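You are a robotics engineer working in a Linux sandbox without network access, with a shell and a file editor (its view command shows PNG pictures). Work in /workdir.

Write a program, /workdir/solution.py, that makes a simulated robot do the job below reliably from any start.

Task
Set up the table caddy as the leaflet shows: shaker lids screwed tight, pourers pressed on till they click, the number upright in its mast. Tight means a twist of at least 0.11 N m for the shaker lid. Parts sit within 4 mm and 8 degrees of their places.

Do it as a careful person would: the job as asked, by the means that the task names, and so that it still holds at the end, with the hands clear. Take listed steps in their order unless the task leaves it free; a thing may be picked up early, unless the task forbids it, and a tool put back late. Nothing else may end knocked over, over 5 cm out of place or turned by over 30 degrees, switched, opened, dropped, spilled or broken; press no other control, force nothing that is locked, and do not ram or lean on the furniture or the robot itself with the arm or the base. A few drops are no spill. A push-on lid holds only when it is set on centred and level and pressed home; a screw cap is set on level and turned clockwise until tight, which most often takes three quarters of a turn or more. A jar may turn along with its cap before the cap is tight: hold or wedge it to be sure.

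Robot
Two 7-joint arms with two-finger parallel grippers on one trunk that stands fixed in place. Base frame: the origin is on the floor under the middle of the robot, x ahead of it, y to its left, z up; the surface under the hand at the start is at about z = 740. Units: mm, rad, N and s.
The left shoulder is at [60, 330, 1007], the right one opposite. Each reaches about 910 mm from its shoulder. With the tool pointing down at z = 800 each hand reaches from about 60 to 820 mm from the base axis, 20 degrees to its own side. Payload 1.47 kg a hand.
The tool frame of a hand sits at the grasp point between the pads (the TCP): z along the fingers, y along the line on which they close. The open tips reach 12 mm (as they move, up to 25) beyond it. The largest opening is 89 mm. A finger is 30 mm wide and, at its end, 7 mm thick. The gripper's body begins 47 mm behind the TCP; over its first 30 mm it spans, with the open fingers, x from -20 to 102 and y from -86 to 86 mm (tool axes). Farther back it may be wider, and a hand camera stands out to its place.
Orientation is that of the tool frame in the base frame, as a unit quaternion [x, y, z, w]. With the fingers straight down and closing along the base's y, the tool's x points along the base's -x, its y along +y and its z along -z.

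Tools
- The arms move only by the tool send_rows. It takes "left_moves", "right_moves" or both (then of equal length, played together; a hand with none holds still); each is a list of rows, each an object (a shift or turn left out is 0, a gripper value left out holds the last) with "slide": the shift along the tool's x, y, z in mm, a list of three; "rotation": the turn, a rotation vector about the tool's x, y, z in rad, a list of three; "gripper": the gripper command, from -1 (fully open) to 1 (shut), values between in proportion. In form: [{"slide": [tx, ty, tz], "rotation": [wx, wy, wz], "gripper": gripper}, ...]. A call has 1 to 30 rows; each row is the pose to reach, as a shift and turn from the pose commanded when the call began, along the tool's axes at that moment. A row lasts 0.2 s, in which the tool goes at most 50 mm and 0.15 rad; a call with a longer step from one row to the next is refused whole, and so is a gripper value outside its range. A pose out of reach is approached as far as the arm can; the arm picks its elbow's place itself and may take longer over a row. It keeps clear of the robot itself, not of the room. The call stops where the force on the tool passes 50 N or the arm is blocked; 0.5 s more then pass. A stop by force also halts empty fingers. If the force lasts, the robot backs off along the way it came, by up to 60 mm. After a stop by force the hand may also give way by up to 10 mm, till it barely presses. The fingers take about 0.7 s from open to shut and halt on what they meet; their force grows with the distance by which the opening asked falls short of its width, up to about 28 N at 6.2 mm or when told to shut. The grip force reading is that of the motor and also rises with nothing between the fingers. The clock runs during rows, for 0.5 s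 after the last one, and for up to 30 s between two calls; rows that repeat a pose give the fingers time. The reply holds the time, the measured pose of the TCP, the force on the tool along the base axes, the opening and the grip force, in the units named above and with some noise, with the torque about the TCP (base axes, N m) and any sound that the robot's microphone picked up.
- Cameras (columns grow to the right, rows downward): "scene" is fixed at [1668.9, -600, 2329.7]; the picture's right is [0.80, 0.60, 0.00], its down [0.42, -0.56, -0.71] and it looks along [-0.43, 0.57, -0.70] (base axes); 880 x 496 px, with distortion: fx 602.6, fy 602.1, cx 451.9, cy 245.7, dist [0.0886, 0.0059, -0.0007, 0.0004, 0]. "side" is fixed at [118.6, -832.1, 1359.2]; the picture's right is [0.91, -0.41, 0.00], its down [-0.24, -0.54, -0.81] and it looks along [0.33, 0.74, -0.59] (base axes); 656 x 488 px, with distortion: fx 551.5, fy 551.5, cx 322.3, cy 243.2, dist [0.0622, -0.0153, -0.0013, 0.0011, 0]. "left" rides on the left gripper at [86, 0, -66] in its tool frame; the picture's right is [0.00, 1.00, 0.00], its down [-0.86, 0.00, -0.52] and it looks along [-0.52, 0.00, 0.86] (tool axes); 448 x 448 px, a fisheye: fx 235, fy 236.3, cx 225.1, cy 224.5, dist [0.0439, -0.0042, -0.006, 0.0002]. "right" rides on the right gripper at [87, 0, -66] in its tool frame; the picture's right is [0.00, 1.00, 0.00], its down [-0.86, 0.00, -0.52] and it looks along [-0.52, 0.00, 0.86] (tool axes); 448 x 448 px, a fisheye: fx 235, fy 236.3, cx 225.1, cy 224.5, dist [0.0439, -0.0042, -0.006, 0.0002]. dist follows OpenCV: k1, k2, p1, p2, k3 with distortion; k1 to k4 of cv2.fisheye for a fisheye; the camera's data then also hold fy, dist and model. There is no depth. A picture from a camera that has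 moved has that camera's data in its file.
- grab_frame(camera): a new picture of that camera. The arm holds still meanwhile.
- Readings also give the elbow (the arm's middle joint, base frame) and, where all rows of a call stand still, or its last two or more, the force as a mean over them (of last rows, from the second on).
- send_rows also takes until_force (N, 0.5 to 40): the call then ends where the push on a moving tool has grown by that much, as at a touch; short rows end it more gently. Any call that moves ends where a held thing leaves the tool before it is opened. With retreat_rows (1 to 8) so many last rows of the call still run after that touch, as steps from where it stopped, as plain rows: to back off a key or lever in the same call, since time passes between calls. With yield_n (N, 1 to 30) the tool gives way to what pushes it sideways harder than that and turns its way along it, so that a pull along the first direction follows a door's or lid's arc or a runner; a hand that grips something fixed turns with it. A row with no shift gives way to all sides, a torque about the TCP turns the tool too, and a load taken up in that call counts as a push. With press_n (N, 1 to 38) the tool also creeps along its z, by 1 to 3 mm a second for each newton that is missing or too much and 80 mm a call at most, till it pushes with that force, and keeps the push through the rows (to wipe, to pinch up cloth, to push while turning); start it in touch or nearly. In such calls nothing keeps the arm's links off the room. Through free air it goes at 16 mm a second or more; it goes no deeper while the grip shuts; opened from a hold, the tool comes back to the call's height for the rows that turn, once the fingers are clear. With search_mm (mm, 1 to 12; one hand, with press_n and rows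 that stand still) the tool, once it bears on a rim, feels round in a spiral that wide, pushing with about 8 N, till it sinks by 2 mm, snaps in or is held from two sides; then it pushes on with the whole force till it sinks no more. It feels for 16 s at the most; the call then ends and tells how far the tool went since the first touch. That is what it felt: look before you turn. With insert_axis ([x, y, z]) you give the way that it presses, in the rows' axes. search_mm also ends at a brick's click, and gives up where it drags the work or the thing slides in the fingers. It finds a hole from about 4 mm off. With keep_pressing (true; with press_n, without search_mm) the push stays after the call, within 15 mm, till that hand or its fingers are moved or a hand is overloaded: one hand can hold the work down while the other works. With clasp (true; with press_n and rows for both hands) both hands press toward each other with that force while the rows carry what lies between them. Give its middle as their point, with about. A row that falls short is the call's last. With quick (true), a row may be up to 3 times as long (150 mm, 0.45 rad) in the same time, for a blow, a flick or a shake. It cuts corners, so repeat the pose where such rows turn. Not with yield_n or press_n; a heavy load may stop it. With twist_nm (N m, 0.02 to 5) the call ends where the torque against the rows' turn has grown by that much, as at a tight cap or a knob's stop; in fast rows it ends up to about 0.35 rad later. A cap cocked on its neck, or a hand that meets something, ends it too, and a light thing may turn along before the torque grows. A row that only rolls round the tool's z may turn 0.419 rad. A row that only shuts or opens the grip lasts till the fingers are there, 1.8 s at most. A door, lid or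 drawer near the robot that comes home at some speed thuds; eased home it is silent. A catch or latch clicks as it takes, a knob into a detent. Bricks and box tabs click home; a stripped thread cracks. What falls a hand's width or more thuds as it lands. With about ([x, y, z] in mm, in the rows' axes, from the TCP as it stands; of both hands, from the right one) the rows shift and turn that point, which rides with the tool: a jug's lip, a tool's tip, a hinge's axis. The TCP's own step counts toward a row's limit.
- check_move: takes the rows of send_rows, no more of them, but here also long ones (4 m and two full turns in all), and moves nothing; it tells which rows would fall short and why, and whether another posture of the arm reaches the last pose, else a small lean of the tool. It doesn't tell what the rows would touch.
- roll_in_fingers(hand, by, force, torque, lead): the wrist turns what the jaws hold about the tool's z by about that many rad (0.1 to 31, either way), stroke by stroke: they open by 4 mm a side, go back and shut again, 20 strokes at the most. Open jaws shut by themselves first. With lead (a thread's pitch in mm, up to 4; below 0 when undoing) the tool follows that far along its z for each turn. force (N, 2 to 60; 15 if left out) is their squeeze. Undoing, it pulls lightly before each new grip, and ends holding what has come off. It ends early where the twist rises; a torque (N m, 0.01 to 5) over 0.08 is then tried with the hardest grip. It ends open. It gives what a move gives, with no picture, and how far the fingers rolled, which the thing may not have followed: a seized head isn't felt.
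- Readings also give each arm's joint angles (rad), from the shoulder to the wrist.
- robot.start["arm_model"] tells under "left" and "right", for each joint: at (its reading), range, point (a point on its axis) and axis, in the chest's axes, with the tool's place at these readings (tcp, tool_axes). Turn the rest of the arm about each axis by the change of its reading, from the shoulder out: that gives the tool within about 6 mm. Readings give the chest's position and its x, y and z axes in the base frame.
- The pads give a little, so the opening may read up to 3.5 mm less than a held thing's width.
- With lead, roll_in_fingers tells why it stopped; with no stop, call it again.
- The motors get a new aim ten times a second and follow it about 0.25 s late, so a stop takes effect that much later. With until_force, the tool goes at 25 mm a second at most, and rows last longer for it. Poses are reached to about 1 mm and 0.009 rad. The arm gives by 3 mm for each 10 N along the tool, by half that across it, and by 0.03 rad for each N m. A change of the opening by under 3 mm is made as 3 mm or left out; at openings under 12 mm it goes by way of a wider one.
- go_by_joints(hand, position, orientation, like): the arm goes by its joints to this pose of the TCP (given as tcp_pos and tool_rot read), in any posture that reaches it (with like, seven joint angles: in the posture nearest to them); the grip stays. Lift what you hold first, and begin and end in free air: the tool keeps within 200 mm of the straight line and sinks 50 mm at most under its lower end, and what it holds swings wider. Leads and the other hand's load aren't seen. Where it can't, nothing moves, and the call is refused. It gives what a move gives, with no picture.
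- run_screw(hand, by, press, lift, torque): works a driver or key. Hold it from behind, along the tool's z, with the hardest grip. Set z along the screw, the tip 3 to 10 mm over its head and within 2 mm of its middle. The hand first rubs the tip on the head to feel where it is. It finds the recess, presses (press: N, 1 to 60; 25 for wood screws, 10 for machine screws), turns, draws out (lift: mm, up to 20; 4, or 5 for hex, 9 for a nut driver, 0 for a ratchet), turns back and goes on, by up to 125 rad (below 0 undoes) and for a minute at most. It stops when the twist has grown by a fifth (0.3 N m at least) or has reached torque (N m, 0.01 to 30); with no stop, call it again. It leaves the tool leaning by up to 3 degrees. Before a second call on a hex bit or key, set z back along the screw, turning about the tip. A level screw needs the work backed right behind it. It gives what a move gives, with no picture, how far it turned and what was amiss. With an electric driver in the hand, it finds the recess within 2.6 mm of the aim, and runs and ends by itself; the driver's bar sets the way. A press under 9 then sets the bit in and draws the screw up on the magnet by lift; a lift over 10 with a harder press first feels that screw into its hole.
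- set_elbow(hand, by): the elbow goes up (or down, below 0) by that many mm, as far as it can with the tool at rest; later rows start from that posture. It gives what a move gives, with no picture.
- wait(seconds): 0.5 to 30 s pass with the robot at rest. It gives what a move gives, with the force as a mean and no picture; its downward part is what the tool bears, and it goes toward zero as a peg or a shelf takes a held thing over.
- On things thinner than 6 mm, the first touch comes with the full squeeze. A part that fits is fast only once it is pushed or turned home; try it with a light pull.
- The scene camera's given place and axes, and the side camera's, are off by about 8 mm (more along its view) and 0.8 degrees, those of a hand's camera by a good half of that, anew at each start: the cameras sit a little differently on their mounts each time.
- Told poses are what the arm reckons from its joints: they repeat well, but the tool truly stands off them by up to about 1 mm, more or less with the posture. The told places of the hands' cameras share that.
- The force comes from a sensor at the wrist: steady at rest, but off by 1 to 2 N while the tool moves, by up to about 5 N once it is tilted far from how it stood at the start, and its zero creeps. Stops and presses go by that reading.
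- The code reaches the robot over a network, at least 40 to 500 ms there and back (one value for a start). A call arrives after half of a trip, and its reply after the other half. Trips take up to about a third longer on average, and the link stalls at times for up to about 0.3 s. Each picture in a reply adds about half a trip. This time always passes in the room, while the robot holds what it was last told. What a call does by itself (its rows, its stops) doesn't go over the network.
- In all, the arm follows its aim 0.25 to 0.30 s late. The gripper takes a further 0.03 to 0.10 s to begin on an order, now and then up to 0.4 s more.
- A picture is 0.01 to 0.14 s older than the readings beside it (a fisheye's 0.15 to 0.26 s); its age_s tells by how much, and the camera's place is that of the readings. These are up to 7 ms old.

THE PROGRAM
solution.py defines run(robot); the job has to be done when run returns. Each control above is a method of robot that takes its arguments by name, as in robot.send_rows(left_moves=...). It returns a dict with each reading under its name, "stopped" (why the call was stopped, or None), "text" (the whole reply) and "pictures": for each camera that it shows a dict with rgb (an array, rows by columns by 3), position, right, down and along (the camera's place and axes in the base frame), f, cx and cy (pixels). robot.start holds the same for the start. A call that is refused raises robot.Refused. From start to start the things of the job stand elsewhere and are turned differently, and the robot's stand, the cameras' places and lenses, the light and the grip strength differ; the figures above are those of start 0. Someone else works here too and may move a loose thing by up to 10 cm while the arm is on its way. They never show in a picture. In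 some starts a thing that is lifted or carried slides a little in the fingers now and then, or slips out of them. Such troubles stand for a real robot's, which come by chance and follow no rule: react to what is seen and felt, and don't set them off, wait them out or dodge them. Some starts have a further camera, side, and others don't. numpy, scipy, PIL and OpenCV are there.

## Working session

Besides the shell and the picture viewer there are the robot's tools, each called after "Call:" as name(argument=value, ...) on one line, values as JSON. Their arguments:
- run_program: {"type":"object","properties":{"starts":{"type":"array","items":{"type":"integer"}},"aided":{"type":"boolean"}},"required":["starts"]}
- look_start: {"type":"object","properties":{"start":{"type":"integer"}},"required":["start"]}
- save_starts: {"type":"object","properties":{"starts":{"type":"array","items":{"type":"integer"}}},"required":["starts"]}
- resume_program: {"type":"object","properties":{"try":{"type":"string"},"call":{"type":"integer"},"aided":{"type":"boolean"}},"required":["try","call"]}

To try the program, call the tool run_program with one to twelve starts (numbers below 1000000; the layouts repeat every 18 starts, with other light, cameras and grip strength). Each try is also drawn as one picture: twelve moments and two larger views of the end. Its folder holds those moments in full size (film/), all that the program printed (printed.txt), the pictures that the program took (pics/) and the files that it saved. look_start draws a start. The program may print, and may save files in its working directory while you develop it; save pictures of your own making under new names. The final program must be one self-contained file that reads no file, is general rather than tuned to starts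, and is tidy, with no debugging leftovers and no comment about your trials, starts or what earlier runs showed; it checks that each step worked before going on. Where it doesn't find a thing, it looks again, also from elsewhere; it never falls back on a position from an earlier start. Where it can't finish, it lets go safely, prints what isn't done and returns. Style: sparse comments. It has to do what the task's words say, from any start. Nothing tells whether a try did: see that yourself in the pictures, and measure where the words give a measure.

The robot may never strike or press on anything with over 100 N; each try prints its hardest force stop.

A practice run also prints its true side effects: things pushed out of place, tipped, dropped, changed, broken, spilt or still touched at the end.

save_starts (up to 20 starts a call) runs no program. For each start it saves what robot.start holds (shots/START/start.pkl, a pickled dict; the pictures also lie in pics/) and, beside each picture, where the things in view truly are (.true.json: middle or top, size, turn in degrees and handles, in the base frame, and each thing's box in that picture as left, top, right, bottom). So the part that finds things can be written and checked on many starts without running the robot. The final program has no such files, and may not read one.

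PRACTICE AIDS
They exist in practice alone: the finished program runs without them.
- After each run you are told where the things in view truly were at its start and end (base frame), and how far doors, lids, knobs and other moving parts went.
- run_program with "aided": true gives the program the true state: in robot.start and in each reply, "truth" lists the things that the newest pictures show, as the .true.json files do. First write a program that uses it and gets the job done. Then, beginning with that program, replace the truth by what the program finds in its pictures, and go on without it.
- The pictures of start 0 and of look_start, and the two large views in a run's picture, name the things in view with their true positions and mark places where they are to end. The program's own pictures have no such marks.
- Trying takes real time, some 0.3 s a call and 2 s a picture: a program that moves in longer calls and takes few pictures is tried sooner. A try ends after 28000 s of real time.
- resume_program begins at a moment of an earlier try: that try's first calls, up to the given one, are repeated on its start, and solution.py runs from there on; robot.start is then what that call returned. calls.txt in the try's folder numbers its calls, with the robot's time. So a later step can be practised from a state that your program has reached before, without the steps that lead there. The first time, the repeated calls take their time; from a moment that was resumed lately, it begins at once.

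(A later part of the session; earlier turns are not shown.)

```bash
cd /workdir; cat /tmp/x.py; cat dev/build.py; cat dev/trace.py; wc -l src/*; cat n.sh chk.sh
```

```text
def _run(robot):
    global ATTEMPTS
    ATTEMPTS=3
    steps=Job.steps; Job.steps=lambda s:[x for x in steps(s) if 'lid tight on the herbs' in x[0]]
    sink=Job.sink
    Job.sink=lambda s,h,p,f,by=3.,step=2.5: sink(s,h,p,f,by,step)+(5 if by==0 else 0)
    Job(robot).work()
import glob,sys
def source(extra=(),upto='99'):
    return ''.join(open(f).read() for f in sorted(glob.glob('/workdir/src/*.py')) if f.split('/')[-1][:2]<=upto)+''.join('\n'+open(f).read() for f in extra)
if __name__=='__main__':
    open('/workdir/solution.py','w').write(source(sys.argv[1:]))
import pickle as _pk, time as _time, traceback as _tb, copy as _cp
np.set_printoptions(precision=1,suppress=True,linewidth=200)
_LOG=[]; _FITS=[]; _F=open('notes.txt','w'); _S={'truth':None,'calls':0,'clock':0}
def note(*a): print(f"[{_S['calls']} {_S['clock']:.0f}s]",*a,file=_F,flush=True)
class _Proxy:
    def __init__(s,r): s._r=r; s.start=r.start; s.Refused=r.Refused
    def __getattr__(s,n):
        def f(**k):
            try: r=getattr(s._r,n)(**k)
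            except s.Refused as e: note('REFUSED',n,str(e)[:200]); raise
            _S['calls']+=1; _S['clock']=r.get('clock',_S['clock'])
            if n=='grab_frame': _S['pic']=r['pictures'][k['camera']]; _S['truth']=r.get('truth')
            elif n=='check_move':
                if 'fall short' in r['text']: note('  check:',r['text'][:260].replace('\n',' '))
            else:
                h='left' if 'left_moves' in k or k.get('hand')=='left' else 'right'; rows=k.get(h+'_moves',[])
                o={a:(np.round(b,2).tolist() if a!='keep_pressing' else b) for a,b in k.items() if not a.endswith('_moves') and a not in('insert_axis','hand','position','orientation','like')}
                if 'position' in k: o['off']=round(float(np.linalg.norm(np.array(r[h+'_tcp_pos'])-k['position'])),1)
                if rows and 'gripper' in rows[0]: o['g']=round(rows[0]['gripper'],2)
                x={a:b for a,b in r.items() if a=='heard' or 'out of reach' in a or 'went since' in a}
                R=Rotation.from_quat(r[h+'_tool_rot']).as_matrix()
                note('   >',h[0],len(rows),o or '',np.array(r[h+'_tcp_pos']),'%.1f %.1f'%(np.degrees(np.arctan2(R[0,1],-R[1,1])),np.degrees(np.arctan2(R[2,0],-R[2,2]))),'F',r[h+'_ft_force'],'Tz',r[h+'_wrist_torque'][2],'w',r[h+'_grip_width'],'j',' '.join('%.1f'%x for x in r[h+'_joint angles']),(r['stopped'] or '').split('):')[-1][:60],x or '')
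            return r
        return f
def _wrap(cls,name,after=None,before=None):
    f=getattr(cls,name) if cls else globals()[name]
    def g(*a,**k):
        if before: before(*a,**k)
        r=f(*a,**k)
        if after: after(r,*a,**k)
        return r
    setattr(cls,name,g) if cls else globals().__setitem__(name,g)
def _put(e):
    with open(f'log{(len(_LOG)-1)//55}.pkl','ab') as f: _pk.dump([e],f)
def _look(v,h):
    v.index=len(_LOG); v.truth=_S['truth']; note('  look',v.index)
    _LOG.append(None); _put(dict(cam=h.name,tag=_S.get('tag',''),pic=_S['pic'],state={k:x for k,x in h.reply.items() if k not in('pictures','truth','text')},truth=_S['truth'],mount=h.mount.copy(),white=v.white))
_NM={'caddy':'table caddy','holder':'number holder','mast':'number mast','card':'table number card','lid':'shaker lid','herbs':'herb shaker'}
def _err(thing,pos,fr,T):
    n=_NM.get(thing.name,thing.name if thing.kind=='pourer' else thing.name+' '+thing.kind); c=[t for t in T or [] if t['name']==n]
    if not c or thing.kind in('leaflet','shelf'): return ''
    mid=pos+fr[:,2]*SOLIDS[thing.kind][-1][4]/2; t=min(c,key=lambda t:np.linalg.norm(mid-t['centre']))
    return f"err {mid-t['centre']} tilt {np.degrees(np.arccos(min(1,fr[2,2]))):.1f}/{t['tilt']}"
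def _track(r,sc,thing,views,span,yaw=0.,start=None):
    v=views[-1]; _FITS.append(dict(view=v.index,views=[w.index for w in views],kind=thing.kind,name=thing.name,position=r.position,frame=r.frame,score=r.score,span=span,yaw=yaw,start=(thing.position,thing.frame),things=[(t.name,t.kind,t.position,t.frame) for t in sc.things if t is not thing]))
    if _S.get('quiet'): return
    note('  fit',len(_FITS)-1,thing.name,'v',v.index,span,'score %.2f seen %.2f'%(r.score,r.seen),'d',(r.position-thing.position)@spin(yaw),_err(thing,r.position,r.frame,v.truth))
def _held(r,sc,hand,view,doubt=0):
    _S['quiet']=False; t=hand.held; F=_FITS[-14:]
    note('  HELD',len(_FITS)-13,t.name,'v',view.index,' '.join('%.2f'%f['score'] for f in F[1::2]),'d',(t.position-hand.tcp-hand.tool@hand.first_hold[0])@spin(hand.pose[3]),_err(t,t.position,t.frame,view.truth))
_wrap(Scene,'measure_held',_held,lambda *a:_S.update(quiet=True))
_wrap(Hand,'look',_look); _wrap(Scene,'track',_track)
_wrap(None,'calibrate',lambda r,*a:note('calibrate',r))
_wrap(Scene,'take_stock',lambda r,sc,views,c:note('stock',sc.lacking(),' '.join(f"{t.name}{'*' if t.base else ''}{'/%d'%t.pitch if t.pitch else ''}({t.position[0]:.0f},{t.position[1]:.0f})" for t in sc.things)))
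_wrap(Worker,'seize',None,lambda s,m:note('TAKE',m.thing.name,m.hand.name,'cost %.1f yaw %.0f lean %.0f set %.0f'%(m.cost,*np.degrees([m.yaw,m.lean,m.set_yaw]))))
_wrap(Worker,'works',lambda r,s,m,g:r or note('  no way',m.thing.name,m.hand.name,'cost %.1f yaw %.0f lean %.0f set %.0f'%(m.cost,*np.degrees([m.yaw,m.lean,m.set_yaw]))))
for _n in('seat_jar','screw_lid','press_pourer','seat_mast','slot_card','put_down','bring','tighten','confirm','enter_slot','inspect','draw_tight','press_home','clear','restage','shift_clear','push_clear','caught','put_back','follow_caddy','grip_again','lay_down','holds_fast'):
    if hasattr(Job,_n): _wrap(Job,_n,None,lambda s,*a,_n=_n,**k:(note('==',_n,*[x if isinstance(x,str) else getattr(x,'name','') for x in a]),_S.update(tag=_n)))
_wrap(Worker,'close_ups',None,lambda s,p:note('== close_ups',*p))
_wrap(Hand,'back_out',None,lambda *a:note('== back_out'))
_wrap(Job,'twist',lambda r,*a:note('  twist %.3f'%r))
def _tinit(s,*a): Exception.__init__(s,*a); _S['quiet']=False; note('TROUBLE',type(s).__name__,getattr(a[0],'name',a[0]) if a else '')
Trouble.__init__=_tinit
_run=run
def run(robot):
    t=_time.time()
    try: _run(_Proxy(robot))
    except Exception: note(_tb.format_exc()); print('EXC',_tb.format_exc()[-300:])
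    finally: note('end real %.0f'%(_time.time()-t)); _pk.dump(_FITS,open('fits.pkl','wb'))
   81 src/10_base.py
  143 src/20_view.py
   84 src/25_fit.py
  214 src/30_models.py
  254 src/35_find.py
  289 src/40_hand.py
  214 src/50_scene.py
  160 src/60_plan.py
  258 src/70_moves.py
  349 src/80_job.py
 2046 total
#!/bin/bash
# n.sh RUN [from [to]] : brief notes; with from: all lines of these calls
for d in /workdir/runs/$1*; do echo "--- $d"
if [ -z "$2" ]; then grep -E "TROUBLE|DROP|Error|REFUSED|end real|== (restage|follow_caddy|grip_again|put_back|lay_down|inspect)" $d/notes.txt | sed 's/TROUBLE //; s/Trouble //' | cut -c1-110 | tr '\n' ';'; echo
elif [ "$2" = s ]; then grep -E "==|TAKE|TROUBLE|DROP|calibrate|Error|no way|REFUSED|end real|stock" $d/notes.txt | grep -vE "== (bring|confirm|clear)" | awk -v a=${3:-0} -v b=${4:-99999} '{n=substr($1,2)+0; if(n>=a&&n<=b)print}' | cut -c1-260
else awk -v a=$2 -v b=${3:-99999} '{n=substr($1,2)+0; if(n>=a&&n<=b)print}' $d/notes.txt | sed 's/the force on the tool changed by as much as was asked.*/FORCE/; s/  */ /g' | cut -c1-200; fi; done
#!/bin/bash
for d in /workdir/runs/$1*; do echo "$(basename $d) twists: $(awk '/twist [0-9-]/{t=$NF} /== screw_lid/{l=1} /== confirm/{if(l)printf "%s ",t; l=0}' $d/notes.txt) snaps $(grep -c snap $d/notes.txt) brings $(grep -c '== bring' $d/notes.txt) searches $(grep -c search_mm $d/notes.txt) thuds $(grep -c thud $d/notes.txt) reach $(grep -c 'out of reach' $d/notes.txt)"; done
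```

```bash
cd /workdir; cat src/50_scene.py
```

```text
# ---------------------------------------------------------------- what stands where

PARTS = {'shaker': SHAKERS, 'cruet': CRUETS, 'mast': ['mast'], 'card': ['card'],
         'lid': ['lid'] * 3, 'pourer': ['pourer'] * 2}
SURE = {'caddy': 0.5, 'holder': 0.33, 'shaker': 0.36, 'cruet': 0.36, 'lid': 0.4, 'pourer': 0.42,
        'mast': 0.36, 'card': 0.36}
PLAIN, LIKELY, SEATED = 0.48, 0.33, 0.3
FROM_CORNER = {'shelf': (810, 550, 0), 'cabinet': (-220, -370, 0)}
WORK_AREA = 490, 1000
HOLDER_PLAY = 8.5 * DEG


def ranked(options):
    return [thing for _, thing in sorted(options, key=lambda option: -option[0])]


def spread_out(points):
    chosen = []
    for point in points:
        if all(np.linalg.norm(point - other) > 60 for other in chosen):
            chosen.append(point)
    return chosen


class Scene:
    def __init__(self, things=()):
        self.things = list(things)
        self.corner = None

    def get(self, name):
        return next((thing for thing in self.things if thing.name == name), None)

    def loose(self, kind):
        return [thing for thing in self.things if thing.kind == kind and thing.base is None]

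    def on(self, base):
        return [thing for thing in self.things if thing.base is base]

    def but(self, *these):
        return [thing for thing in self.things if thing not in these]

    def shift(self, thing, position, frame):
        """Moves a thing along with all that rests in it."""
        turn = frame @ thing.frame.T
        for other in self.on(thing):
            self.shift(other, position + turn @ (other.position - thing.position), turn @ other.frame)
        thing.position, thing.frame = position, frame

    def inland(self, points):
        """How far points lie within this job's part of the counter."""
        offset = (points - self.corner)[..., :2]
        return np.minimum(offset, WORK_AREA - offset).min(-1)

    def taken(self, *but):
        def test(points):
            low = points * [1, 1, 0] + (TABLE + 10) * UP
            return np.any([thing.distance(low) < 8 for thing in self.but(*but)], 0) | (self.inland(low) < -5)
        return test

    def hidden(self, thing):
        """A test for the points of a thing that others cover in a picture."""
        def test(points, view):
            rays = points[:, None] + unit(view.eye - points)[:, None] * np.arange(8, 190, 4.0)[:, None]
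            covered = np.zeros(len(points), bool)
            for other in self.but(thing):
                if other.distance(rays[::6, ::4]).min() < 30:
                    covered |= (other.distance(rays) < 1.5).any(1)
            return covered
        return test

    def track(self, thing, views, span, yaw=0.0, start=None):
        """Fits a thing near its last place; span gives the shifts and turns allowed, in level axes with this yaw."""
        ways, basis, start = np.flatnonzero(span), spin(yaw), start or thing
        pivot = start.position + start.frame[:, 2] * GRIP_HEIGHT.get(thing.kind, 0)

        def pose(values):
            six = np.zeros(6)
            six[ways] = values
            turn = turned(basis @ six[3:])
            return pivot + basis @ six[:3] + turn @ (start.position - pivot), turn @ start.frame

        span = (np.array(span) * [1, 1, 1, DEG, DEG, DEG])[ways]
        if thing.kind == 'lid' and not thing.pitch and ways[-1] == 5:
            return fit_lid(views, pose, np.zeros(len(ways) - 1), span[:-1], self.hidden(thing))
        return fit(views, shape_of(thing.kind, thing.pitch), pose, np.zeros(len(ways)), span, self.hidden(thing))

    def locate(self, thing, views, reach):
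        """Fits a thing within reach of its place; along a slot, the slot tells that better than a picture."""
        turn = 12 if thing.lying else 0 if thing.pitch or thing.kind in ROUND else 6 if thing.kind in PARTS else 4
        along = not (thing.kind in FLAT and thing.base)
        rough = self.track(thing, views, (reach * along, reach, 0, 0, 0, turn), thing.yaw)
        # Leaving the height free takes up what is left of the camera's error.
        fine = 2.5 * along, 2.5, 2.5, 0, 0, turn / 6
        fits = [self.track(thing, views, fine, thing.yaw, start) for start in (thing, rough)]
        return replace(max(fits, key=score_of), seen=fits[0].seen)

    def measure(self, thing, views, reach=12, lenient=False):
        """Corrects a thing's place, unless too little of it is in sight."""
        found = self.locate(thing, views, reach)
        if found.seen < 0.1:
            return
        lenient = lenient or np.linalg.norm((found.position - thing.position)[:2]) < 2.5
        if found.score < SURE[thing.kind] * (0.75 if lenient else 1):
            raise Lost(thing)
        self.shift(thing, np.r_[found.position[:2], thing.position[2]], found.frame)

    def tipped_over(self, pourer, view):
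        """Whether a lying pourer is in the other of its two rests."""
        place = np.r_[pourer.point(z=GRIP_HEIGHT['pourer'])[:2], pourer.yaw]
        other = Thing('pourer', 'pourer', *resting('pourer', 115 if pourer.pitch == 90 else 90)(place))
        return Scene(self.but(pourer)).locate(other, [view], 12).score > self.locate(pourer, [view], 3).score + 0.03

    def still_there(self, thing, view):
        try:
            self.measure(thing, [view])
        except Lost:
            return False
        return True

    def measure_held(self, hand, view, doubt=0.0):
        """Finds how the held thing lies in the fingers; a slide has to fit better than none by the doubt."""
        thing, yaw, fits = hand.held, hand.pose[3], []
        offset, frame = hand.first_hold
        unslid = replace(thing, position=hand.tcp + hand.tool @ offset, frame=hand.tool @ frame)
        from_above = abs(unit(unslid.position - view.eye)[2]) > 0.4
        in_depth = from_above and thing.kind not in FLAT
        for drop, tip, reach in [(0, 0, 0.2), *product((-7, 7, 22), (0, 8), [1])]:
            start = replace(unslid, position=unslid.position - drop * UP)
            rough = self.track(thing, [view], np.multiply(reach, (6 * in_depth, 0, 8, 0, tip, 0)), yaw, start)
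            found = self.track(thing, [view], (1.5 * in_depth, 2 * from_above, 1.5, 0, tip / 4, 0), yaw, rough)
            fits.append((found.score - doubt * bool(drop) - 0.1 * bool(tip) - 0.04 * (drop > 15), found))
        _, found = max(fits, key=lambda entry: entry[0])
        if max(found.score for _, found in fits) < SURE[thing.kind] - 0.06:
            raise Trouble(f'the {thing.name} is not seen well in the hand')
        thing.position, thing.frame = found.position, found.frame
        hand.hold = (thing.position - hand.tcp) @ hand.tool, hand.tool.T @ thing.frame

    def put(self, name, found):
        if not self.get(name):
            self.things.append(Thing(name, name, found.position, found.frame))
        self.shift(self.get(name), found.position, found.frame)

    def shown(self, thing, views):
        """How well the pictures show a thing in its seat."""
        near = nearest_views(views, thing.point(z=GRIP_HEIGHT[thing.kind]), 4)
        turn = 0 if thing.kind in ROUND else 4
        found = self.track(thing, near, (4, 4, 4 * (thing.kind == 'lid'), 0, 0, turn))
        return found.score - 0.2 * (thing.kind == 'card' and len(views) > 1 and not name_of(views, found, 'card'))

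    def in_seats(self, name, kind, views):
        """A part in each of its empty seats, with how well that fits; an empty well looks a bit like a jar."""
        for base, foot in SEATS[name].items():
            base = self.get(base)
            if base and name not in [thing.name for thing in self.on(base)] and base.base is not self.get('holder'):
                for tilt in product((0, -HOLDER_PLAY, HOLDER_PLAY) if base.kind == 'holder' else [0], repeat=2):
                    thing = Thing(name, kind, base.point(*foot), base.frame @ turned([*tilt, 0]), base)
                    yield self.shown(thing, views) - 0.1 * (kind in JARS) - 0.06 * any(tilt), thing

    def lacking(self):
        names = [name for names in PARTS.values() for name in names]
        for thing in self.things:
            if thing.kind in PARTS:
                names.remove(thing.name)
        return names

    def has_room(self, thing):
        return thing not in self.things and (thing.base or not self.taken()(thing.point(z=GRIP_HEIGHT[thing.kind])))

    def accept(self, options, least):
        """Adds the best of these scored things, as far as they are lacking and their place is free."""
        for thing in ranked(option for option in options if option[0] > least):
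            if thing.name in self.lacking() and self.has_room(thing):
                self.things.append(thing)

    def take_stock(self, views, caddy):
        """Finds all things anew: first the plain ones, then the doubtful and, on a later look, the fallen.
        Returns the places that need a closer look."""
        later = bool(self.things)
        self.things = [thing for thing in self.things if thing.seated or thing.kind not in PARTS]
        self.put('caddy', caddy)
        if not later:
            self.corner = find_corner(views)
            self.things += [Thing(name, name, self.corner + place, np.eye(3)) for name, place in FROM_CORNER.items()]
            self.put('leaflet', find_leaflet(views))
        self.put('holder', find_holder(views, self.taken(self.get('holder')), self.get('holder')))
        for thing in sorted(self.things, key=lambda thing: -thing.position[2]):
            if thing.base and not thing.base.closed and not self.on(thing) and self.shown(thing, views) < SEATED:
                self.things.remove(thing)

        def search(finder, kind):
            return [(found.score, Thing(name, kind, found.position, found.frame))
                    for name, found in finder(views, kind, self.taken())]

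        options = {kind: [] for kind in PARTS}
        for least, (kind, names) in product((PLAIN, LIKELY), PARTS.items()):
            wanted = set(names) & set(self.lacking())
            if wanted and least == PLAIN:
                options[kind] += [] if kind in FLAT else search(find_loose, kind)
                options[kind] += [option for name in wanted for option in self.in_seats(name, kind, views)]
            elif wanted and later and kind != 'pourer':
                options[kind] += search(find_fallen, kind)
            self.accept(options[kind], least)
        guesses = ranked(option for kind in PARTS if set(PARTS[kind]) & set(self.lacking()) for option in options[kind])
        doubtful = [lid for lid in self.loose('lid') if lid.pitch] + [thing for thing in guesses if self.has_room(thing)]
        return spread_out([thing.point(z=GRIP_HEIGHT[thing.kind] / 2) for thing in doubtful])[:3]

    def free_spots(self, thing, near):
        """Roomy places on the counter, spread out, near a point."""
        spots = self.corner + [(x, y, 0) for x in range(70, 400, 35) for y in range(70, 850, 35)]
        room = np.min([other.distance(spots + 12 * UP) for other in self.but(thing)], 0)
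        order = np.argsort(np.linalg.norm(spots - near, axis=1) / 8 - np.minimum(room, 100))
        return spread_out(spots[order][room[order] > 42])[:12]
```

```bash
cd /workdir; cat src/70_moves.py
```

```text
# ---------------------------------------------------------------- looking, fetching and bringing

class Worker:
    def __init__(self, robot):
        self.hands = [Hand(robot, 'left'), Hand(robot, 'right')]
        self.scene = Scene()

    def obstacles(self, hand, *but):
        other = self.hands[hand is self.hands[0]]
        return self.scene.but(hand.held, *but) + [Thing('hand', 'hand', other.tcp, np.eye(3))]

    def go(self, hand, pose):
        hand.travel(np.array(pose, float), self.obstacles(hand))

    def park(self, hand):
        rest = np.array([310, 450 * hand.side, 1050, 50 * DEG * hand.side, 0])
        if np.linalg.norm(hand.tcp - rest[:3]) > 30:
            self.go(hand, rest)

    def use(self, hand):
        self.park(self.hands[hand is self.hands[0]])

    def survey(self, attempt):
        """Looks over the counter with both hands, calibrates their cameras on the caddy and finds all things."""
        scout, before = self.hands[0], self.scene.get('caddy')
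        self.use(scout)
        self.go(scout, (520, 0, 1060, 0, 10 * DEG))
        scout.grip(OPEN)
        x, y = np.clip(find_caddy([scout.look()], before)[:2], (430, -100), (640, 100))
        views, vary = [], (attempt + 1) % 3 - 1
        for hand in self.hands:
            self.use(hand)
            hand.grip(OPEN)
            side, out, seen = hand.side, 40 - 40 * hand.side, []
            for ahead, aside, z, yaw, lean in (
                    (-70, y * side, 985, 0, 10), (-40, 60, 1030, -30, 15), (-40, 130 + out, 1000, -100, 10),
                    (-30, 250 + out, 1030, 0, 20), (-40, 220 + out, 1000, 80, 10), (-80, 280 + out, 1010, 135, 0)):
                yaw = (yaw - 15 * abs(vary)) * side
                self.go(hand, (x + ahead - 30 * abs(vary), (aside + 45 * vary) * side, z, yaw * DEG, lean * DEG))
                seen.append(hand.look())
            if hand.tint is None:
                hand.calibrate(seen)
            views += seen
        caddy = fit(views, caddy_shape, standing(TABLE), find_caddy(views, before), (6, 6, 3 * DEG))
        doubtful = self.scene.take_stock(views, caddy)
        if doubtful:
            self.scene.take_stock(views + list(self.close_ups(doubtful)), caddy)
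        if self.scene.lacking():
            raise Trouble('not found: ' + ', '.join(self.scene.lacking()))

    def close_ups(self, places):
        """Pictures of these places from nearby, from two sides with each hand that gets there easily."""
        for hand, place in product(self.hands[::-1], places):
            poses = np.array([(*place[:2], TABLE + 170, yaw, 15 * DEG) for yaw in YAWS])
            costs = pick_costs(hand, poses, OPEN, 0, self.scene.things)
            for index in np.argsort(costs)[:9:8]:
                if costs[index] < 3:
                    self.use(hand)
                    self.go(hand, poses[index])
                    yield hand.look()

    def follow_caddy(self, hand):
        """Finds the caddy again after it was moved, without putting the load down."""
        caddy, views = self.scene.get('caddy'), []
        hand.line_to(raised(hand.pose, 100), 20)
        for aside in -50, 50:
            self.go(hand, (min(caddy.position[0] - 50, 520), caddy.position[1] + aside, 1000, 0, 10 * DEG))
            views.append(hand.look())
        found = fit(views, caddy_shape, standing(TABLE), find_caddy(views, caddy), (6, 6, 3 * DEG))
        if found.score < SURE['caddy']:
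            raise Lost(caddy)
        self.scene.put('caddy', found)

    def works(self, move, goal):
        """Whether the arm has a way for the whole of a move."""
        hand, thing = move.hand, move.thing
        pick = grasp(thing, move.yaw, move.lean)
        hover, hold = raised(pick, HOVER[thing.kind]), hold_of(thing, pick)
        end = goal.lookout(goal.pose(hold, move.set_yaw))
        there = hand.routes(hand.pose, hover, self.obstacles(hand), thing.jaws, None, 22, hand.roll)
        on = hand.routes(hover, end, self.obstacles(hand, thing), thing.width, load_balls(thing.kind, hold), 14)
        return bool(there and on)

    def choose(self, things, goal, limit=np.inf):
        found = [move for thing in things for move in moves(self.hands, thing, goal, self.scene.but(thing))]
        found = sorted((move for move in found if move.cost < limit), key=lambda move: move.cost)[:12]
        for move in found:
            self.use(move.hand)
            if self.works(move, goal):
                return move
        for move in found[:1]:
            move.hand.misses.append(grasp(move.thing, move.yaw, move.lean))
        return None

    def stopovers(self, thing, goal):
        """Places on the counter from which a thing can be taken to its goal, as goals, the best first."""
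        pitch = 90 if thing.pitch and (thing.kind == 'pourer' or not goal.base) else 0
        yaws = np.arange(0, 360, 40) * DEG if pitch or thing.kind in FLAT else [0.0]
        others, options = self.scene.but(thing), []
        for spot, yaw in product(self.scene.free_spots(thing, goal.place), yaws):
            there = Thing(thing.name, thing.kind, *resting(thing.kind, pitch)(np.r_[spot[:2], yaw]))
            onward = moves(self.hands, there, goal, others)
            if onward and min(other.distance(there.position) for other in others) > 30:
                stop = Goal(there.position, turns=(yaw,) * (len(yaws) > 1), pitch=pitch)
                options.append((onward[0].cost + np.linalg.norm((spot - thing.position)[:2]) / 200, stop))
        return [stop for _, stop in sorted(options, key=lambda option: option[0])]

    def restage(self, thing, goal):
        """Lays a thing where it can be taken to the goal or, failing that, to such a place; returns whether it did."""
        stops = self.stopovers(thing, goal)[:16] if thing.pitch or thing.kind not in FLAT else []
        for stop in stops:
            move = self.choose([thing], stop, 9)
            if move:
                self.take(move)
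                self.put_down(move.hand, stop, move.set_yaw)
                return True
        return bool(thing.pitch and stops and not stops[0].pitch) and self.restage(thing, stops[0])

    def shift_clear(self, thing):
        """Lifts a fallen thing to a roomier place, as it lies; returns whether it did."""
        for spot in self.scene.free_spots(thing, thing.position) if thing.pitch else []:
            stop = Goal(spot + RESTS[thing.kind][thing.pitch] * UP, pitch=thing.pitch)
            move = np.linalg.norm(spot - thing.position) > 50 and self.choose([thing], stop)
            if move:
                self.take(move)
                self.put_down(move.hand, stop, move.set_yaw)
                return True
        return False

    def push_clear(self, thing):
        for _, hand, start, end in pushes(self.hands, thing, self.scene.but(thing), self.scene.inland)[:12]:
            self.use(hand)
            hand.grip(0)
            if hand.route(raised(start, 50), self.obstacles(hand), None) is not None:
                self.go(hand, raised(start, 50))
                hand.move(start, 4, until_force=5)
                if hand.line_to(end, 4, until_force=5):
                    hand.misses.append(start)
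                hand.line_to(shifted(hand.pose, 8 * unit(start[:3] - end[:3])))
                return

    def fetch(self, things, goal):
        """Picks up one of these things so that it can go to the goal, laying it elsewhere first if need be."""
        for hand in self.hands:
            if hand.held in things:
                return Move(0, hand.held, hand, *hand.pose[3:], hand.pose[3])
        move = self.choose(things, goal, 7)
        for _ in range(4):
            if not move:
                things = sorted(things, key=lambda thing: thing.pitch)
                moved = any(self.restage(thing, goal) for thing in things)
                move = self.choose(things, goal)
                if not (move or moved or self.shift_clear(things[0])):
                    break
        if not move:
            if not things[0].base:
                self.push_clear(things[0])
            raise Trouble(f'no grasp takes the {things[0].name} to its place')
        self.take(move)
        return move

    def take(self, move):
        self.seize(move)
        move.thing.base = None
        move.hand.move(raised(move.hand.pose, 28), 12)

    def seize(self, move):
        hand, thing, kind = move.hand, move.thing, move.thing.kind
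        directed = thing.lying or kind in FLAT
        yaw = move.yaw - directed * thing.yaw

        def pose():
            return grasp(thing, yaw + directed * thing.yaw, move.lean)

        hand.grip(thing.jaws)
        self.go(hand, raised(pose(), HOVER[kind]))
        view = hand.look()
        if thing.base:
            self.scene.measure(thing.base.base or thing.base, [view])
        self.scene.measure(thing, [view], 4 if thing.base else 12)
        if kind == 'pourer' and thing.lying and self.scene.tipped_over(thing, view):
            raise Lost(thing)
        hand.move(raised(pose(), HOVER[kind] - 12))
        try:
            if hand.line_to(pose(), 5, until_force=8) and hand.tcp[2] > pose()[2] + 2.5:
                raise Lost(thing)
            self.scene.measure(thing, [hand.look()], 5, lenient=True)
            hand.call([{'gripper': 1}])
            if not -3.8 < hand.opening - thing.width < 2 or hand.opening < 1:
                raise Lost(thing)
        except Lost:
            hand.misses.append(pose())
            hand.grip(thing.jaws)
            hand.move(raised(hand.pose, HOVER[kind]))
            raise
        position, frame = hold_of(thing, hand.pose)
        grip = position + GRIP_HEIGHT[kind] * frame[:, 2]
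        if directed:
            across = frame[:, 0 if thing.lying else 1]
            frame = Rotation.align_vectors([across * [0, 1, 0]], [across])[0].as_matrix() @ frame
        hand.held, hand.picked = thing, hand.pose
        hand.hold = hand.first_hold = grip * [1, 0, 1] - GRIP_HEIGHT[kind] * frame[:, 2], frame

    def bring(self, hand, goal, yaw, doubt):
        """Carries the held thing to just above its seat; returns the tool's pose at the seat."""
        caddy = self.scene.get('caddy')
        for _ in range(5):
            yaws = goal.yaws(hand.hold)
            costs = set_costs(hand, hand.opening, hand.hold, goal, self.obstacles(hand)) + np.abs(wrap(yaws - yaw))
            if not np.isfinite(costs).any():
                raise Trouble(f'the {hand.held.name} cannot be set down as it is held')
            yaw = yaws[costs.argmin()]
            planned = goal.pose(hand.hold, yaw)
            hand.check_grip()
            self.go(hand, goal.lookout(planned))
            hand.check_grip()
            view = hand.look()
            self.scene.measure_held(hand, view, doubt)
            if not self.scene.still_there(caddy, view):
                self.follow_caddy(hand)
                continue
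            if goal.base is not caddy:
                self.scene.measure(goal.base, [view], 5)
            yaws = goal.yaws(hand.hold)
            pose = goal.pose(hand.hold, yaws[np.abs(wrap(yaws - yaw)).argmin()])
            if np.linalg.norm(pose[:3] - planned[:3]) < 8:
                hand.move(raised(pose, goal.rise), 15)
                return pose
        raise Trouble(f'the place for the {hand.held.name} does not keep still')

    def let_go(self, hand, base, press=0.0):
        thing, hand.held = hand.held, None
        thing.base = base
        hand.follow([raised(hand.pose, -press)])
        hand.grip(min(hand.opening + 14, OPEN))
        hand.move(raised(hand.pose, HOVER[thing.kind]), 15)
        return thing

    def put_down(self, hand, goal, yaw):
        # A pourer that meets the counter with its open end first rocks over onto its spout.
        dip = 2.5 * (goal.pitch == 90 and hand.held.kind == 'pourer')
        pose = replace(goal, pitch=goal.pitch + dip).pose(hand.hold, yaw)
        self.go(hand, raised(pose, 30))
        hand.line_to(raised(pose, -4), 2.5, until_force=3)
        thing = self.let_go(hand, None, 1.5)
        grip = thing.point(z=GRIP_HEIGHT[thing.kind])
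        thing.position, thing.frame = resting(thing.kind, goal.pitch)(np.r_[grip[:2], thing.yaw])

    def put_back(self, hand):
        """Sets the held thing down where it was picked up, by feel."""
        self.use(hand)
        self.go(hand, raised(hand.picked, 50))
        hand.line_to(raised(hand.picked, -3), 3, until_force=3)
        if hand.held.kind in FLAT and hand.tcp[2] > hand.picked[2] + 8:
            hand.search()
        self.let_go(hand, None)
```

```bash
cd /workdir; cat src/80_job.py
```

```text
# ---------------------------------------------------------------- the steps of the leaflet

ATTEMPTS = 8
DOUBTS = 0.14, 0.0, 0.07, 0.14
PITCH, THREAD = 4.0, 7.0
TIGHT = 0.18
CANT = 11 * DEG
PIVOT = 12.0
GIVE = np.array([0.25, 0.25, 0.35])


class Job(Worker):
    def sink(self, hand, pose, force, by=3.0, step=2.5):
        """Lowers the held thing till it bears; returns how far above the pose it then is."""
        hand.line_to(raised(pose, -by), step, until_force=force)
        return hand.tcp[2] - pose[2]

    def goal(self, name, base, **manner):
        return Goal(SEATS[name][base], self.scene.get(base), **manner)

    def feel_in(self, hand, pose):
        """Lowers the held thing into a hole, feeling round for it if it lands on the rim."""
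        mast = hand.held.kind == 'mast'
        if self.sink(hand, pose, 4, 20 if mast else 4) > 5:
            hand.search()
        # How high the mast sits in the fingers is hard to see, so its socket is felt.
        return hand.tcp[2] - pose[2] < 18 and self.caught(hand) if mast else hand.tcp[2] - pose[2] < 5

    def holds_fast(self, hand, free):
        """Whether a jar's weight comes along with a short lift of its cap; if so, both are lowered again."""
        pose = hand.pose
        hand.move(raised(pose, 9), 3)
        if hand.force[2] > free[2] - 0.8:
            return False
        self.sink(hand, pose, 3, 1, 1.5)
        return True

    def confirm(self, hand, goal):
        """Lets go and checks in a picture that the thing sits in its place."""
        thing = self.let_go(hand, goal.base)
        thing.position, thing.frame = goal.place, goal.base.frame
        view = hand.look()
        self.scene.measure(self.scene.get('caddy'), [view], 6)
        if self.scene.shown(thing, [view]) < SEATED:
            raise Trouble(f'the {thing.name} does not sit in its place')

    def insert(self, things, goal, offsets=(0, 0, 0, 0)):
        move = self.fetch(things, goal)
        hand, caddy = move.hand, self.scene.get('caddy')
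        for doubt, offset in zip(DOUBTS, offsets):
            pose = self.bring(hand, goal, move.set_yaw, doubt + 0.12 * (move.thing.kind == 'mast' and doubt > 0))
            if offset:
                pose = shifted(pose, offset * heading(pose[3]))
                hand.move(raised(pose, goal.rise))
            free = hand.force
            seated = self.feel_in(hand, pose) and self.scene.still_there(caddy, hand.look())
            if seated or goal.base.kind in JARS and self.holds_fast(hand, free):
                return self.confirm(hand, goal)
            hand.move(raised(pose, goal.rise), 8)
        hand.misses.append(pose)
        raise Trouble(f'the {move.thing.name} does not go in')

    def seat_jar(self, name):
        self.insert([self.scene.get(name)], self.goal(name, 'caddy', rise=36))

    def seat_mast(self, name):
        self.insert([self.scene.get(name)], self.goal(name, 'caddy', turns=(0, PI), rise=36), (0, 0, 7, -7))

    def screw_lid(self, name):
        goal = self.goal('lid', name, rise=22, back=40, sweep=4)
        hand = self.grip_again(goal) if self.scene.on(goal.base) else self.set_lid_on(goal)
        self.tighten(hand, goal)
        goal.base.closed = True
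        self.confirm(hand, goal)

    def set_lid_on(self, goal):
        move = self.fetch(self.scene.loose('lid'), goal)
        hand = move.hand
        for doubt in DOUBTS:
            pose = self.bring(hand, goal, move.set_yaw, doubt)
            free = hand.force
            if abs(self.sink(hand, pose, 4, 0, 1.5) - THREAD) < 2.5:
                return hand
            if self.holds_fast(hand, free):
                lid = self.let_go(hand, goal.base)
                lid.position, lid.frame = goal.place + (THREAD - 1.5) * UP, goal.base.frame
                return self.grip_again(goal)
            hand.move(raised(pose, goal.rise), 8)
        raise Trouble('the lid does not sit on the neck')

    def grip_again(self, goal):
        """Grips a lid that is on its jar but not yet tight."""
        lid = self.scene.on(goal.base)[0]
        move = self.choose([lid], goal)
        if not move:
            raise Trouble('the lid is out of reach')
        self.seize(replace(move, yaw=move.set_yaw))
        self.scene.measure_held(move.hand, move.hand.look())
        goal.base.position = np.r_[lid.position[:2], goal.base.position[2]]
        return move.hand

    def stroke_range(self, hand, goal):
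        """The yaws between which the hand can turn about the lid, clockwise."""
        costs = set_costs(hand, hand.opening, hand.hold, replace(goal, sweep=0, back=0, rise=0), self.obstacles(hand))
        here = int(np.abs(wrap(YAWS - hand.pose[3])).argmin())
        costs, rolls = np.roll(costs, -here), np.roll(hand.posture(goal.pose(hand.hold, YAWS))[2], -here)
        fine = (costs <= costs[np.arange(-goal.sweep, 1)].max() + 0.8) & (np.abs(rolls - rolls[0]) < 2.6)
        ahead, behind = (fine[way * np.arange(1, 13)].cumprod().sum() for way in (-1, 1))
        ahead = max(ahead, goal.sweep)
        yaw = hand.pose[3]
        return yaw + min(behind, 14 - ahead) * 10 * DEG, yaw - ahead * 10 * DEG

    def best_cant(self, hand, goal, first, last):
        """The yaw from which the lid is best drawn tight, and the way to cant its jar for that."""
        across, others = self.scene.get('caddy').frame[:, 1], self.obstacles(hand, goal.base)
        pivot = goal.base.point(z=PIVOT)

        def cost(option):
            yaw, way = option
            ends = np.array([canted(goal.pose(hand.hold, end), pivot, way, CANT) for end in (yaw, yaw - 33 * DEG)])
            gaps = hand.gaps(ends, others, WIDTHS['lid'])
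            return np.minimum(hand.strain(ends), 50).sum() + 8 * np.exp(-gaps / 6).sum()

        return min(product(np.arange(first, last + 33 * DEG, -10 * DEG), (across, -across)), key=cost)

    def tighten(self, hand, goal):
        """Runs the lid down its thread stroke by stroke, then draws it tight."""
        lid, hold, yaw = hand.held, hand.hold, hand.pose[3]
        first, last = self.stroke_range(hand, goal)
        final, way = self.best_cant(hand, goal, first, last)
        height, rest, snug = lid.position[2] - goal.place[2], None, False

        def helix(angle):
            return raised(goal.pose(hold, angle), max(height - PITCH * max(yaw - angle, 0) / (2 * PI), 0))

        for _ in range(26):
            hand.call([{'gripper': 1}] + hand.rows([raised(helix(yaw), -1.0 if snug else -2.5)] * 2))
            hand.held = lid
            if snug:
                stroke = [helix(angle) for angle in np.arange(yaw, last, -3 * DEG)[:12]]
                twist = self.draw_tight(hand, goal, stroke, way, rest)
                if twist > TIGHT:
                    if height > 4:
                        raise Trouble('the lid jams before it is down')
                    return
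                snug = twist > 0.07
            else:
                stroke = [raised(helix(angle), -2.5) for angle in np.linspace(yaw, last, int((yaw - last) / 0.11) + 2)]
                stopped = hand.call(hand.rows(stroke[1:]), twist_nm=0.1)
                down = height - PITCH * (yaw - last) / (2 * PI) < -0.5
                snug = bool(stopped) or down or rest is not None and self.twist(hand, rest) > 0.07
            here = hand.near(helix(last + 1))[3]
            height, yaw = height - PITCH * (yaw - here) / (2 * PI), here
            hand.held, lid.base = None, goal.base
            hand.grip(WIDTHS['lid'] + 13)
            start = min(final, first) if snug else first
            while hand.follow([helix(angle) for angle in np.linspace(here, start, int(abs(start - here) / 0.13) + 2)]):
                here = hand.near(helix(last + 1))[3]
                first = start = here - 20 * DEG
                if first < last + 25 * DEG:
                    raise Trouble('the hand cannot turn back')
            yaw, rest = start, hand.wrench
        raise Trouble('the lid does not get tight')

    def twist(self, hand, rest):
        """The torque against a clockwise turn, about the held thing's own axis."""
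        load = hand.wrench - rest
        return (load[3:] + np.cross(hand.tcp - hand.held.position, load[:3]) / 1000) @ hand.held.frame[:, 2]

    def draw_tight(self, hand, goal, poses, way, rest):
        """Cants the jar till it jams in its well, turns the lid on in small steps and returns the greatest twist."""
        pivot, shift, twist = goal.base.point(z=PIVOT), np.zeros(3), 0.0
        for share, pose in [(share, poses[0]) for share in (0.35, 0.65, 0.85, 1)] + [(1, pose) for pose in poses]:
            if hand.follow([shifted(canted(pose, pivot, way, share * CANT), shift)]):
                break
            twist = max(twist, self.twist(hand, rest) if pose is not poses[0] else 0)
            if twist > TIGHT:
                break
            excess = hand.force - rest[:3] - 3.5 * UP + 4.5 * way
            shift = np.clip(shift + np.clip(GIVE * excess, -1.5, 1.5), [-8, -8, -3], [8, 8, 4])
        pose = pose + [0, 0, 0, 2 * DEG, 0]
        hand.follow([shifted(canted(pose, pivot, way, part * share * CANT), part * shift)
                     for part in np.linspace(1, 0, 6)])
        return twist

    def press_pourer(self, name):
        jar = self.scene.get(name)
        for hand in self.hands:
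            hand.clicks = 0
        try:
            if not self.scene.on(jar):
                self.insert(self.scene.loose('pourer'), self.goal('pourer', name, rise=30))
            if not any(hand.clicks for hand in self.hands):
                self.press_home(self.scene.on(jar)[0])
        finally:
            jar.closed = any(hand.clicks for hand in self.hands)

    def press_home(self, pourer):
        """Presses on the cap with the fingertips on both sides of the spout, harder step by step, till it clicks."""
        options = []
        for hand, lean in product(self.hands, np.r_[LEANS, -32 * DEG, -42 * DEG]):
            poses = pressing(pourer.point(z=CAP_TOP), YAWS, lean)
            costs = pick_costs(hand, poses, 28, 45, self.scene.but(pourer, pourer.base))
            costs += 3 * abs(lean) + np.abs(wrap(YAWS - hand.pose[3])) / 5
            costs += np.linalg.norm(hand.tcp - pourer.position) / 500
            options.append((costs.min(), hand, YAWS[costs.argmin()], lean))
        _, hand, yaw, lean = min(options, key=lambda option: option[0])
        self.use(hand)
        hand.grip(pourer.jaws)
        self.go(hand, raised(pressing(pourer.point(z=CAP_TOP), yaw, lean), 45))
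        view = hand.look()
        self.scene.measure(self.scene.get('caddy'), [view])
        self.scene.measure(pourer, [view], 5)
        hand.grip(13)
        pose, rest = pressing(pourer.point(z=CAP_TOP), yaw, lean), hand.force
        if abs(self.sink(hand, pose, 4, 4, 2) - 1) < 4.5:
            pose = start = hand.pose
            for _ in range(18):
                load = hand.force - rest
                pose = shifted(pose, np.clip(GIVE * (load - 48 * UP), -2.5, 2.5))
                if hand.clicks or load[2] > 41 or hand.tcp[2] < start[2] - 6 or hand.follow([pose]):
                    break
        hand.line_to(raised(hand.pose, 8), 8)
        hand.move(raised(hand.pose, 40), 12)
        if not hand.clicks:
            raise Trouble('the pourer does not click')

    def slot_card(self, name):
        goal = self.goal(name, 'mast', turns=(0, PI), rise=32, back=45)
        move = self.fetch([self.scene.get(name)], goal)
        hand = move.hand
        for doubt, overshoot in zip(DOUBTS, (2.5, 5, 0.5, 7)):
            pose = self.bring(hand, goal, move.set_yaw, doubt / 2)
            entered = self.enter_slot(hand, goal, pose, overshoot)
            if entered and self.sink(hand, pose, 3, 4, 1.0) < 5 and self.caught(hand):
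                return self.confirm(hand, goal)
            hand.move(raised(hand.pose, 22), 8)
        raise Trouble('the card does not go into the slot')

    def enter_slot(self, hand, goal, pose, overshoot):
        """Dips one corner of the card into the slot, takes up the mast's play with it and swings the card upright."""
        way = min(1, -1, key=lambda way: hand.strain(pose + [0, 0, 20, 0, way * 14 * DEG]))
        along, across = heading(pose[3]) * way, heading(pose[3] + PI / 2)
        corner = (goal.place - 30 * along - pose[:3]) @ tool_of(pose)

        def tipped(tilt, inset, depth):
            lean = pose[4] + way * tilt * DEG
            place = goal.place + (inset - 30) * along + aside * across + (13 - depth) * UP
            return np.r_[place - axes(pose[3], lean) @ corner, pose[3], lean]

        for aside in 0, 0.9, -0.9, 1.8, -1.8:
            hand.move(tipped(14, 9, -14), 10)
            hand.move(tipped(14, 9, -6), 3)
            aside += (tipped(14, 9, -6)[:3] - hand.tcp) @ across
            if self.sink(hand, tipped(14, 9, 6), 2, 0, 0.8) < 2.5:
                hand.follow(between(tipped(14, 9, 6), tipped(11, -overshoot, 6), 1.5)
                            + between(tipped(11, -overshoot, 6), tipped(0, -overshoot, 6), 0.7), until_force=5)
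                return abs(hand.pose[4] - pose[4]) < 1.5 * DEG
        return False

    def caught(self, hand):
        """Whether the held thing meets its slot on both faces; it is left midway between these touches."""
        pose, touches = raised(hand.pose, 1.5), []
        for side in 1, -1:
            if hand.line_to(shifted(pose, 15 * side * hand.tool[:, 1]), 2, until_force=2):
                touches.append(hand.tcp - pose[:3])
        hand.move(shifted(pose, sum(touches) / 2 if len(touches) == 2 else 0), 3)
        return len(touches) == 2

    def steps(self):
        """The steps still to do, in their order."""
        seated = {thing.name for thing in self.scene.things if thing.seated}
        closed = {thing.name for thing in self.scene.things if thing.closed}
        groups = (('{} shaker in its well', self.seat_jar, SHAKERS, seated),
                  ('lid tight on the {}', self.screw_lid, SHAKERS, closed),
                  ('{} cruet in its well', self.seat_jar, CRUETS, seated),
                  ('pourer clicked onto the {}', self.press_pourer, CRUETS, closed),
                  ('{} in its socket', self.seat_mast, ['mast'], seated),
                  ('number {} in the mast', self.slot_card, ['card'], seated))
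        return [(title.format(name), step, name)
                for title, step, names, done in groups for name in names if name not in done]

    def inspect(self):
        """Checks from three sides that all parts sit in the caddy."""
        caddy = self.scene.get('caddy')
        hand = self.hands[int(caddy.position[1] < 0)]
        self.use(hand)
        self.go(hand, (min(caddy.position[0] - 60, 540), caddy.position[1], 1020, 0, 10 * DEG))
        hand.grip(OPEN)
        views = []
        for aside, yaw in (-90, 40), (0, 0), (90, -40):
            self.go(hand, (min(caddy.position[0] - 60, 540), caddy.position[1] + aside, 1020, yaw * DEG, 10 * DEG))
            views.append(hand.look())
        self.scene.measure(caddy, views)
        for thing in self.scene.things:
            if thing.base and not self.scene.on(thing) and self.scene.shown(thing, views) < SEATED:
                thing.base.closed = False
                raise Lost(thing)

    def clear(self, keep=()):
        """Lifts both hands clear, after putting back what they hold unless it is of a kind to keep."""
        for hand in self.hands:
            if hand.held and hand.held.base:
                self.let_go(hand, hand.held.base)
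            if hand.tcp[2] < 950:
                hand.line_to(raised(hand.pose, 45), 15)
            if hand.held and hand.held.kind not in keep:
                self.put_back(hand)

    def attempt(self, action, *arguments):
        try:
            action(*arguments)
        except (Trouble, self.hands[0].robot.Refused) as trouble:
            print('Trouble:', trouble)
            return False
        return True

    def set_up(self, attempt):
        self.clear(keep=FLAT)
        if not any(hand.held for hand in self.hands):
            self.survey(attempt)
        for _, step, name in self.steps():
            step(name)
        self.inspect()

    def work(self):
        """Tries till all is done, or till the same step has failed too often."""
        failures, left = 0, np.inf
        while failures < ATTEMPTS and not self.attempt(self.set_up, failures):
            failures = failures + 1 if len(self.steps()) >= left else 1
            left = min(left, len(self.steps()))
        self.attempt(self.clear)
        for hand in self.hands:
            if hand.held:
                self.attempt(self.lay_down, hand)
            self.attempt(self.park, hand)
        if failures == ATTEMPTS:
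            print('Not done:', '; '.join([title for title, _, _ in self.steps()] + ['final check']))

    def lay_down(self, hand):
        """Lowers the held thing right where it is till it bears, and lets go."""
        hand.line_to(raised(hand.pose, TABLE - hand.tcp[2]), 5, until_force=3)
        self.let_go(hand, None)


def run(robot):
    Job(robot).work()
```

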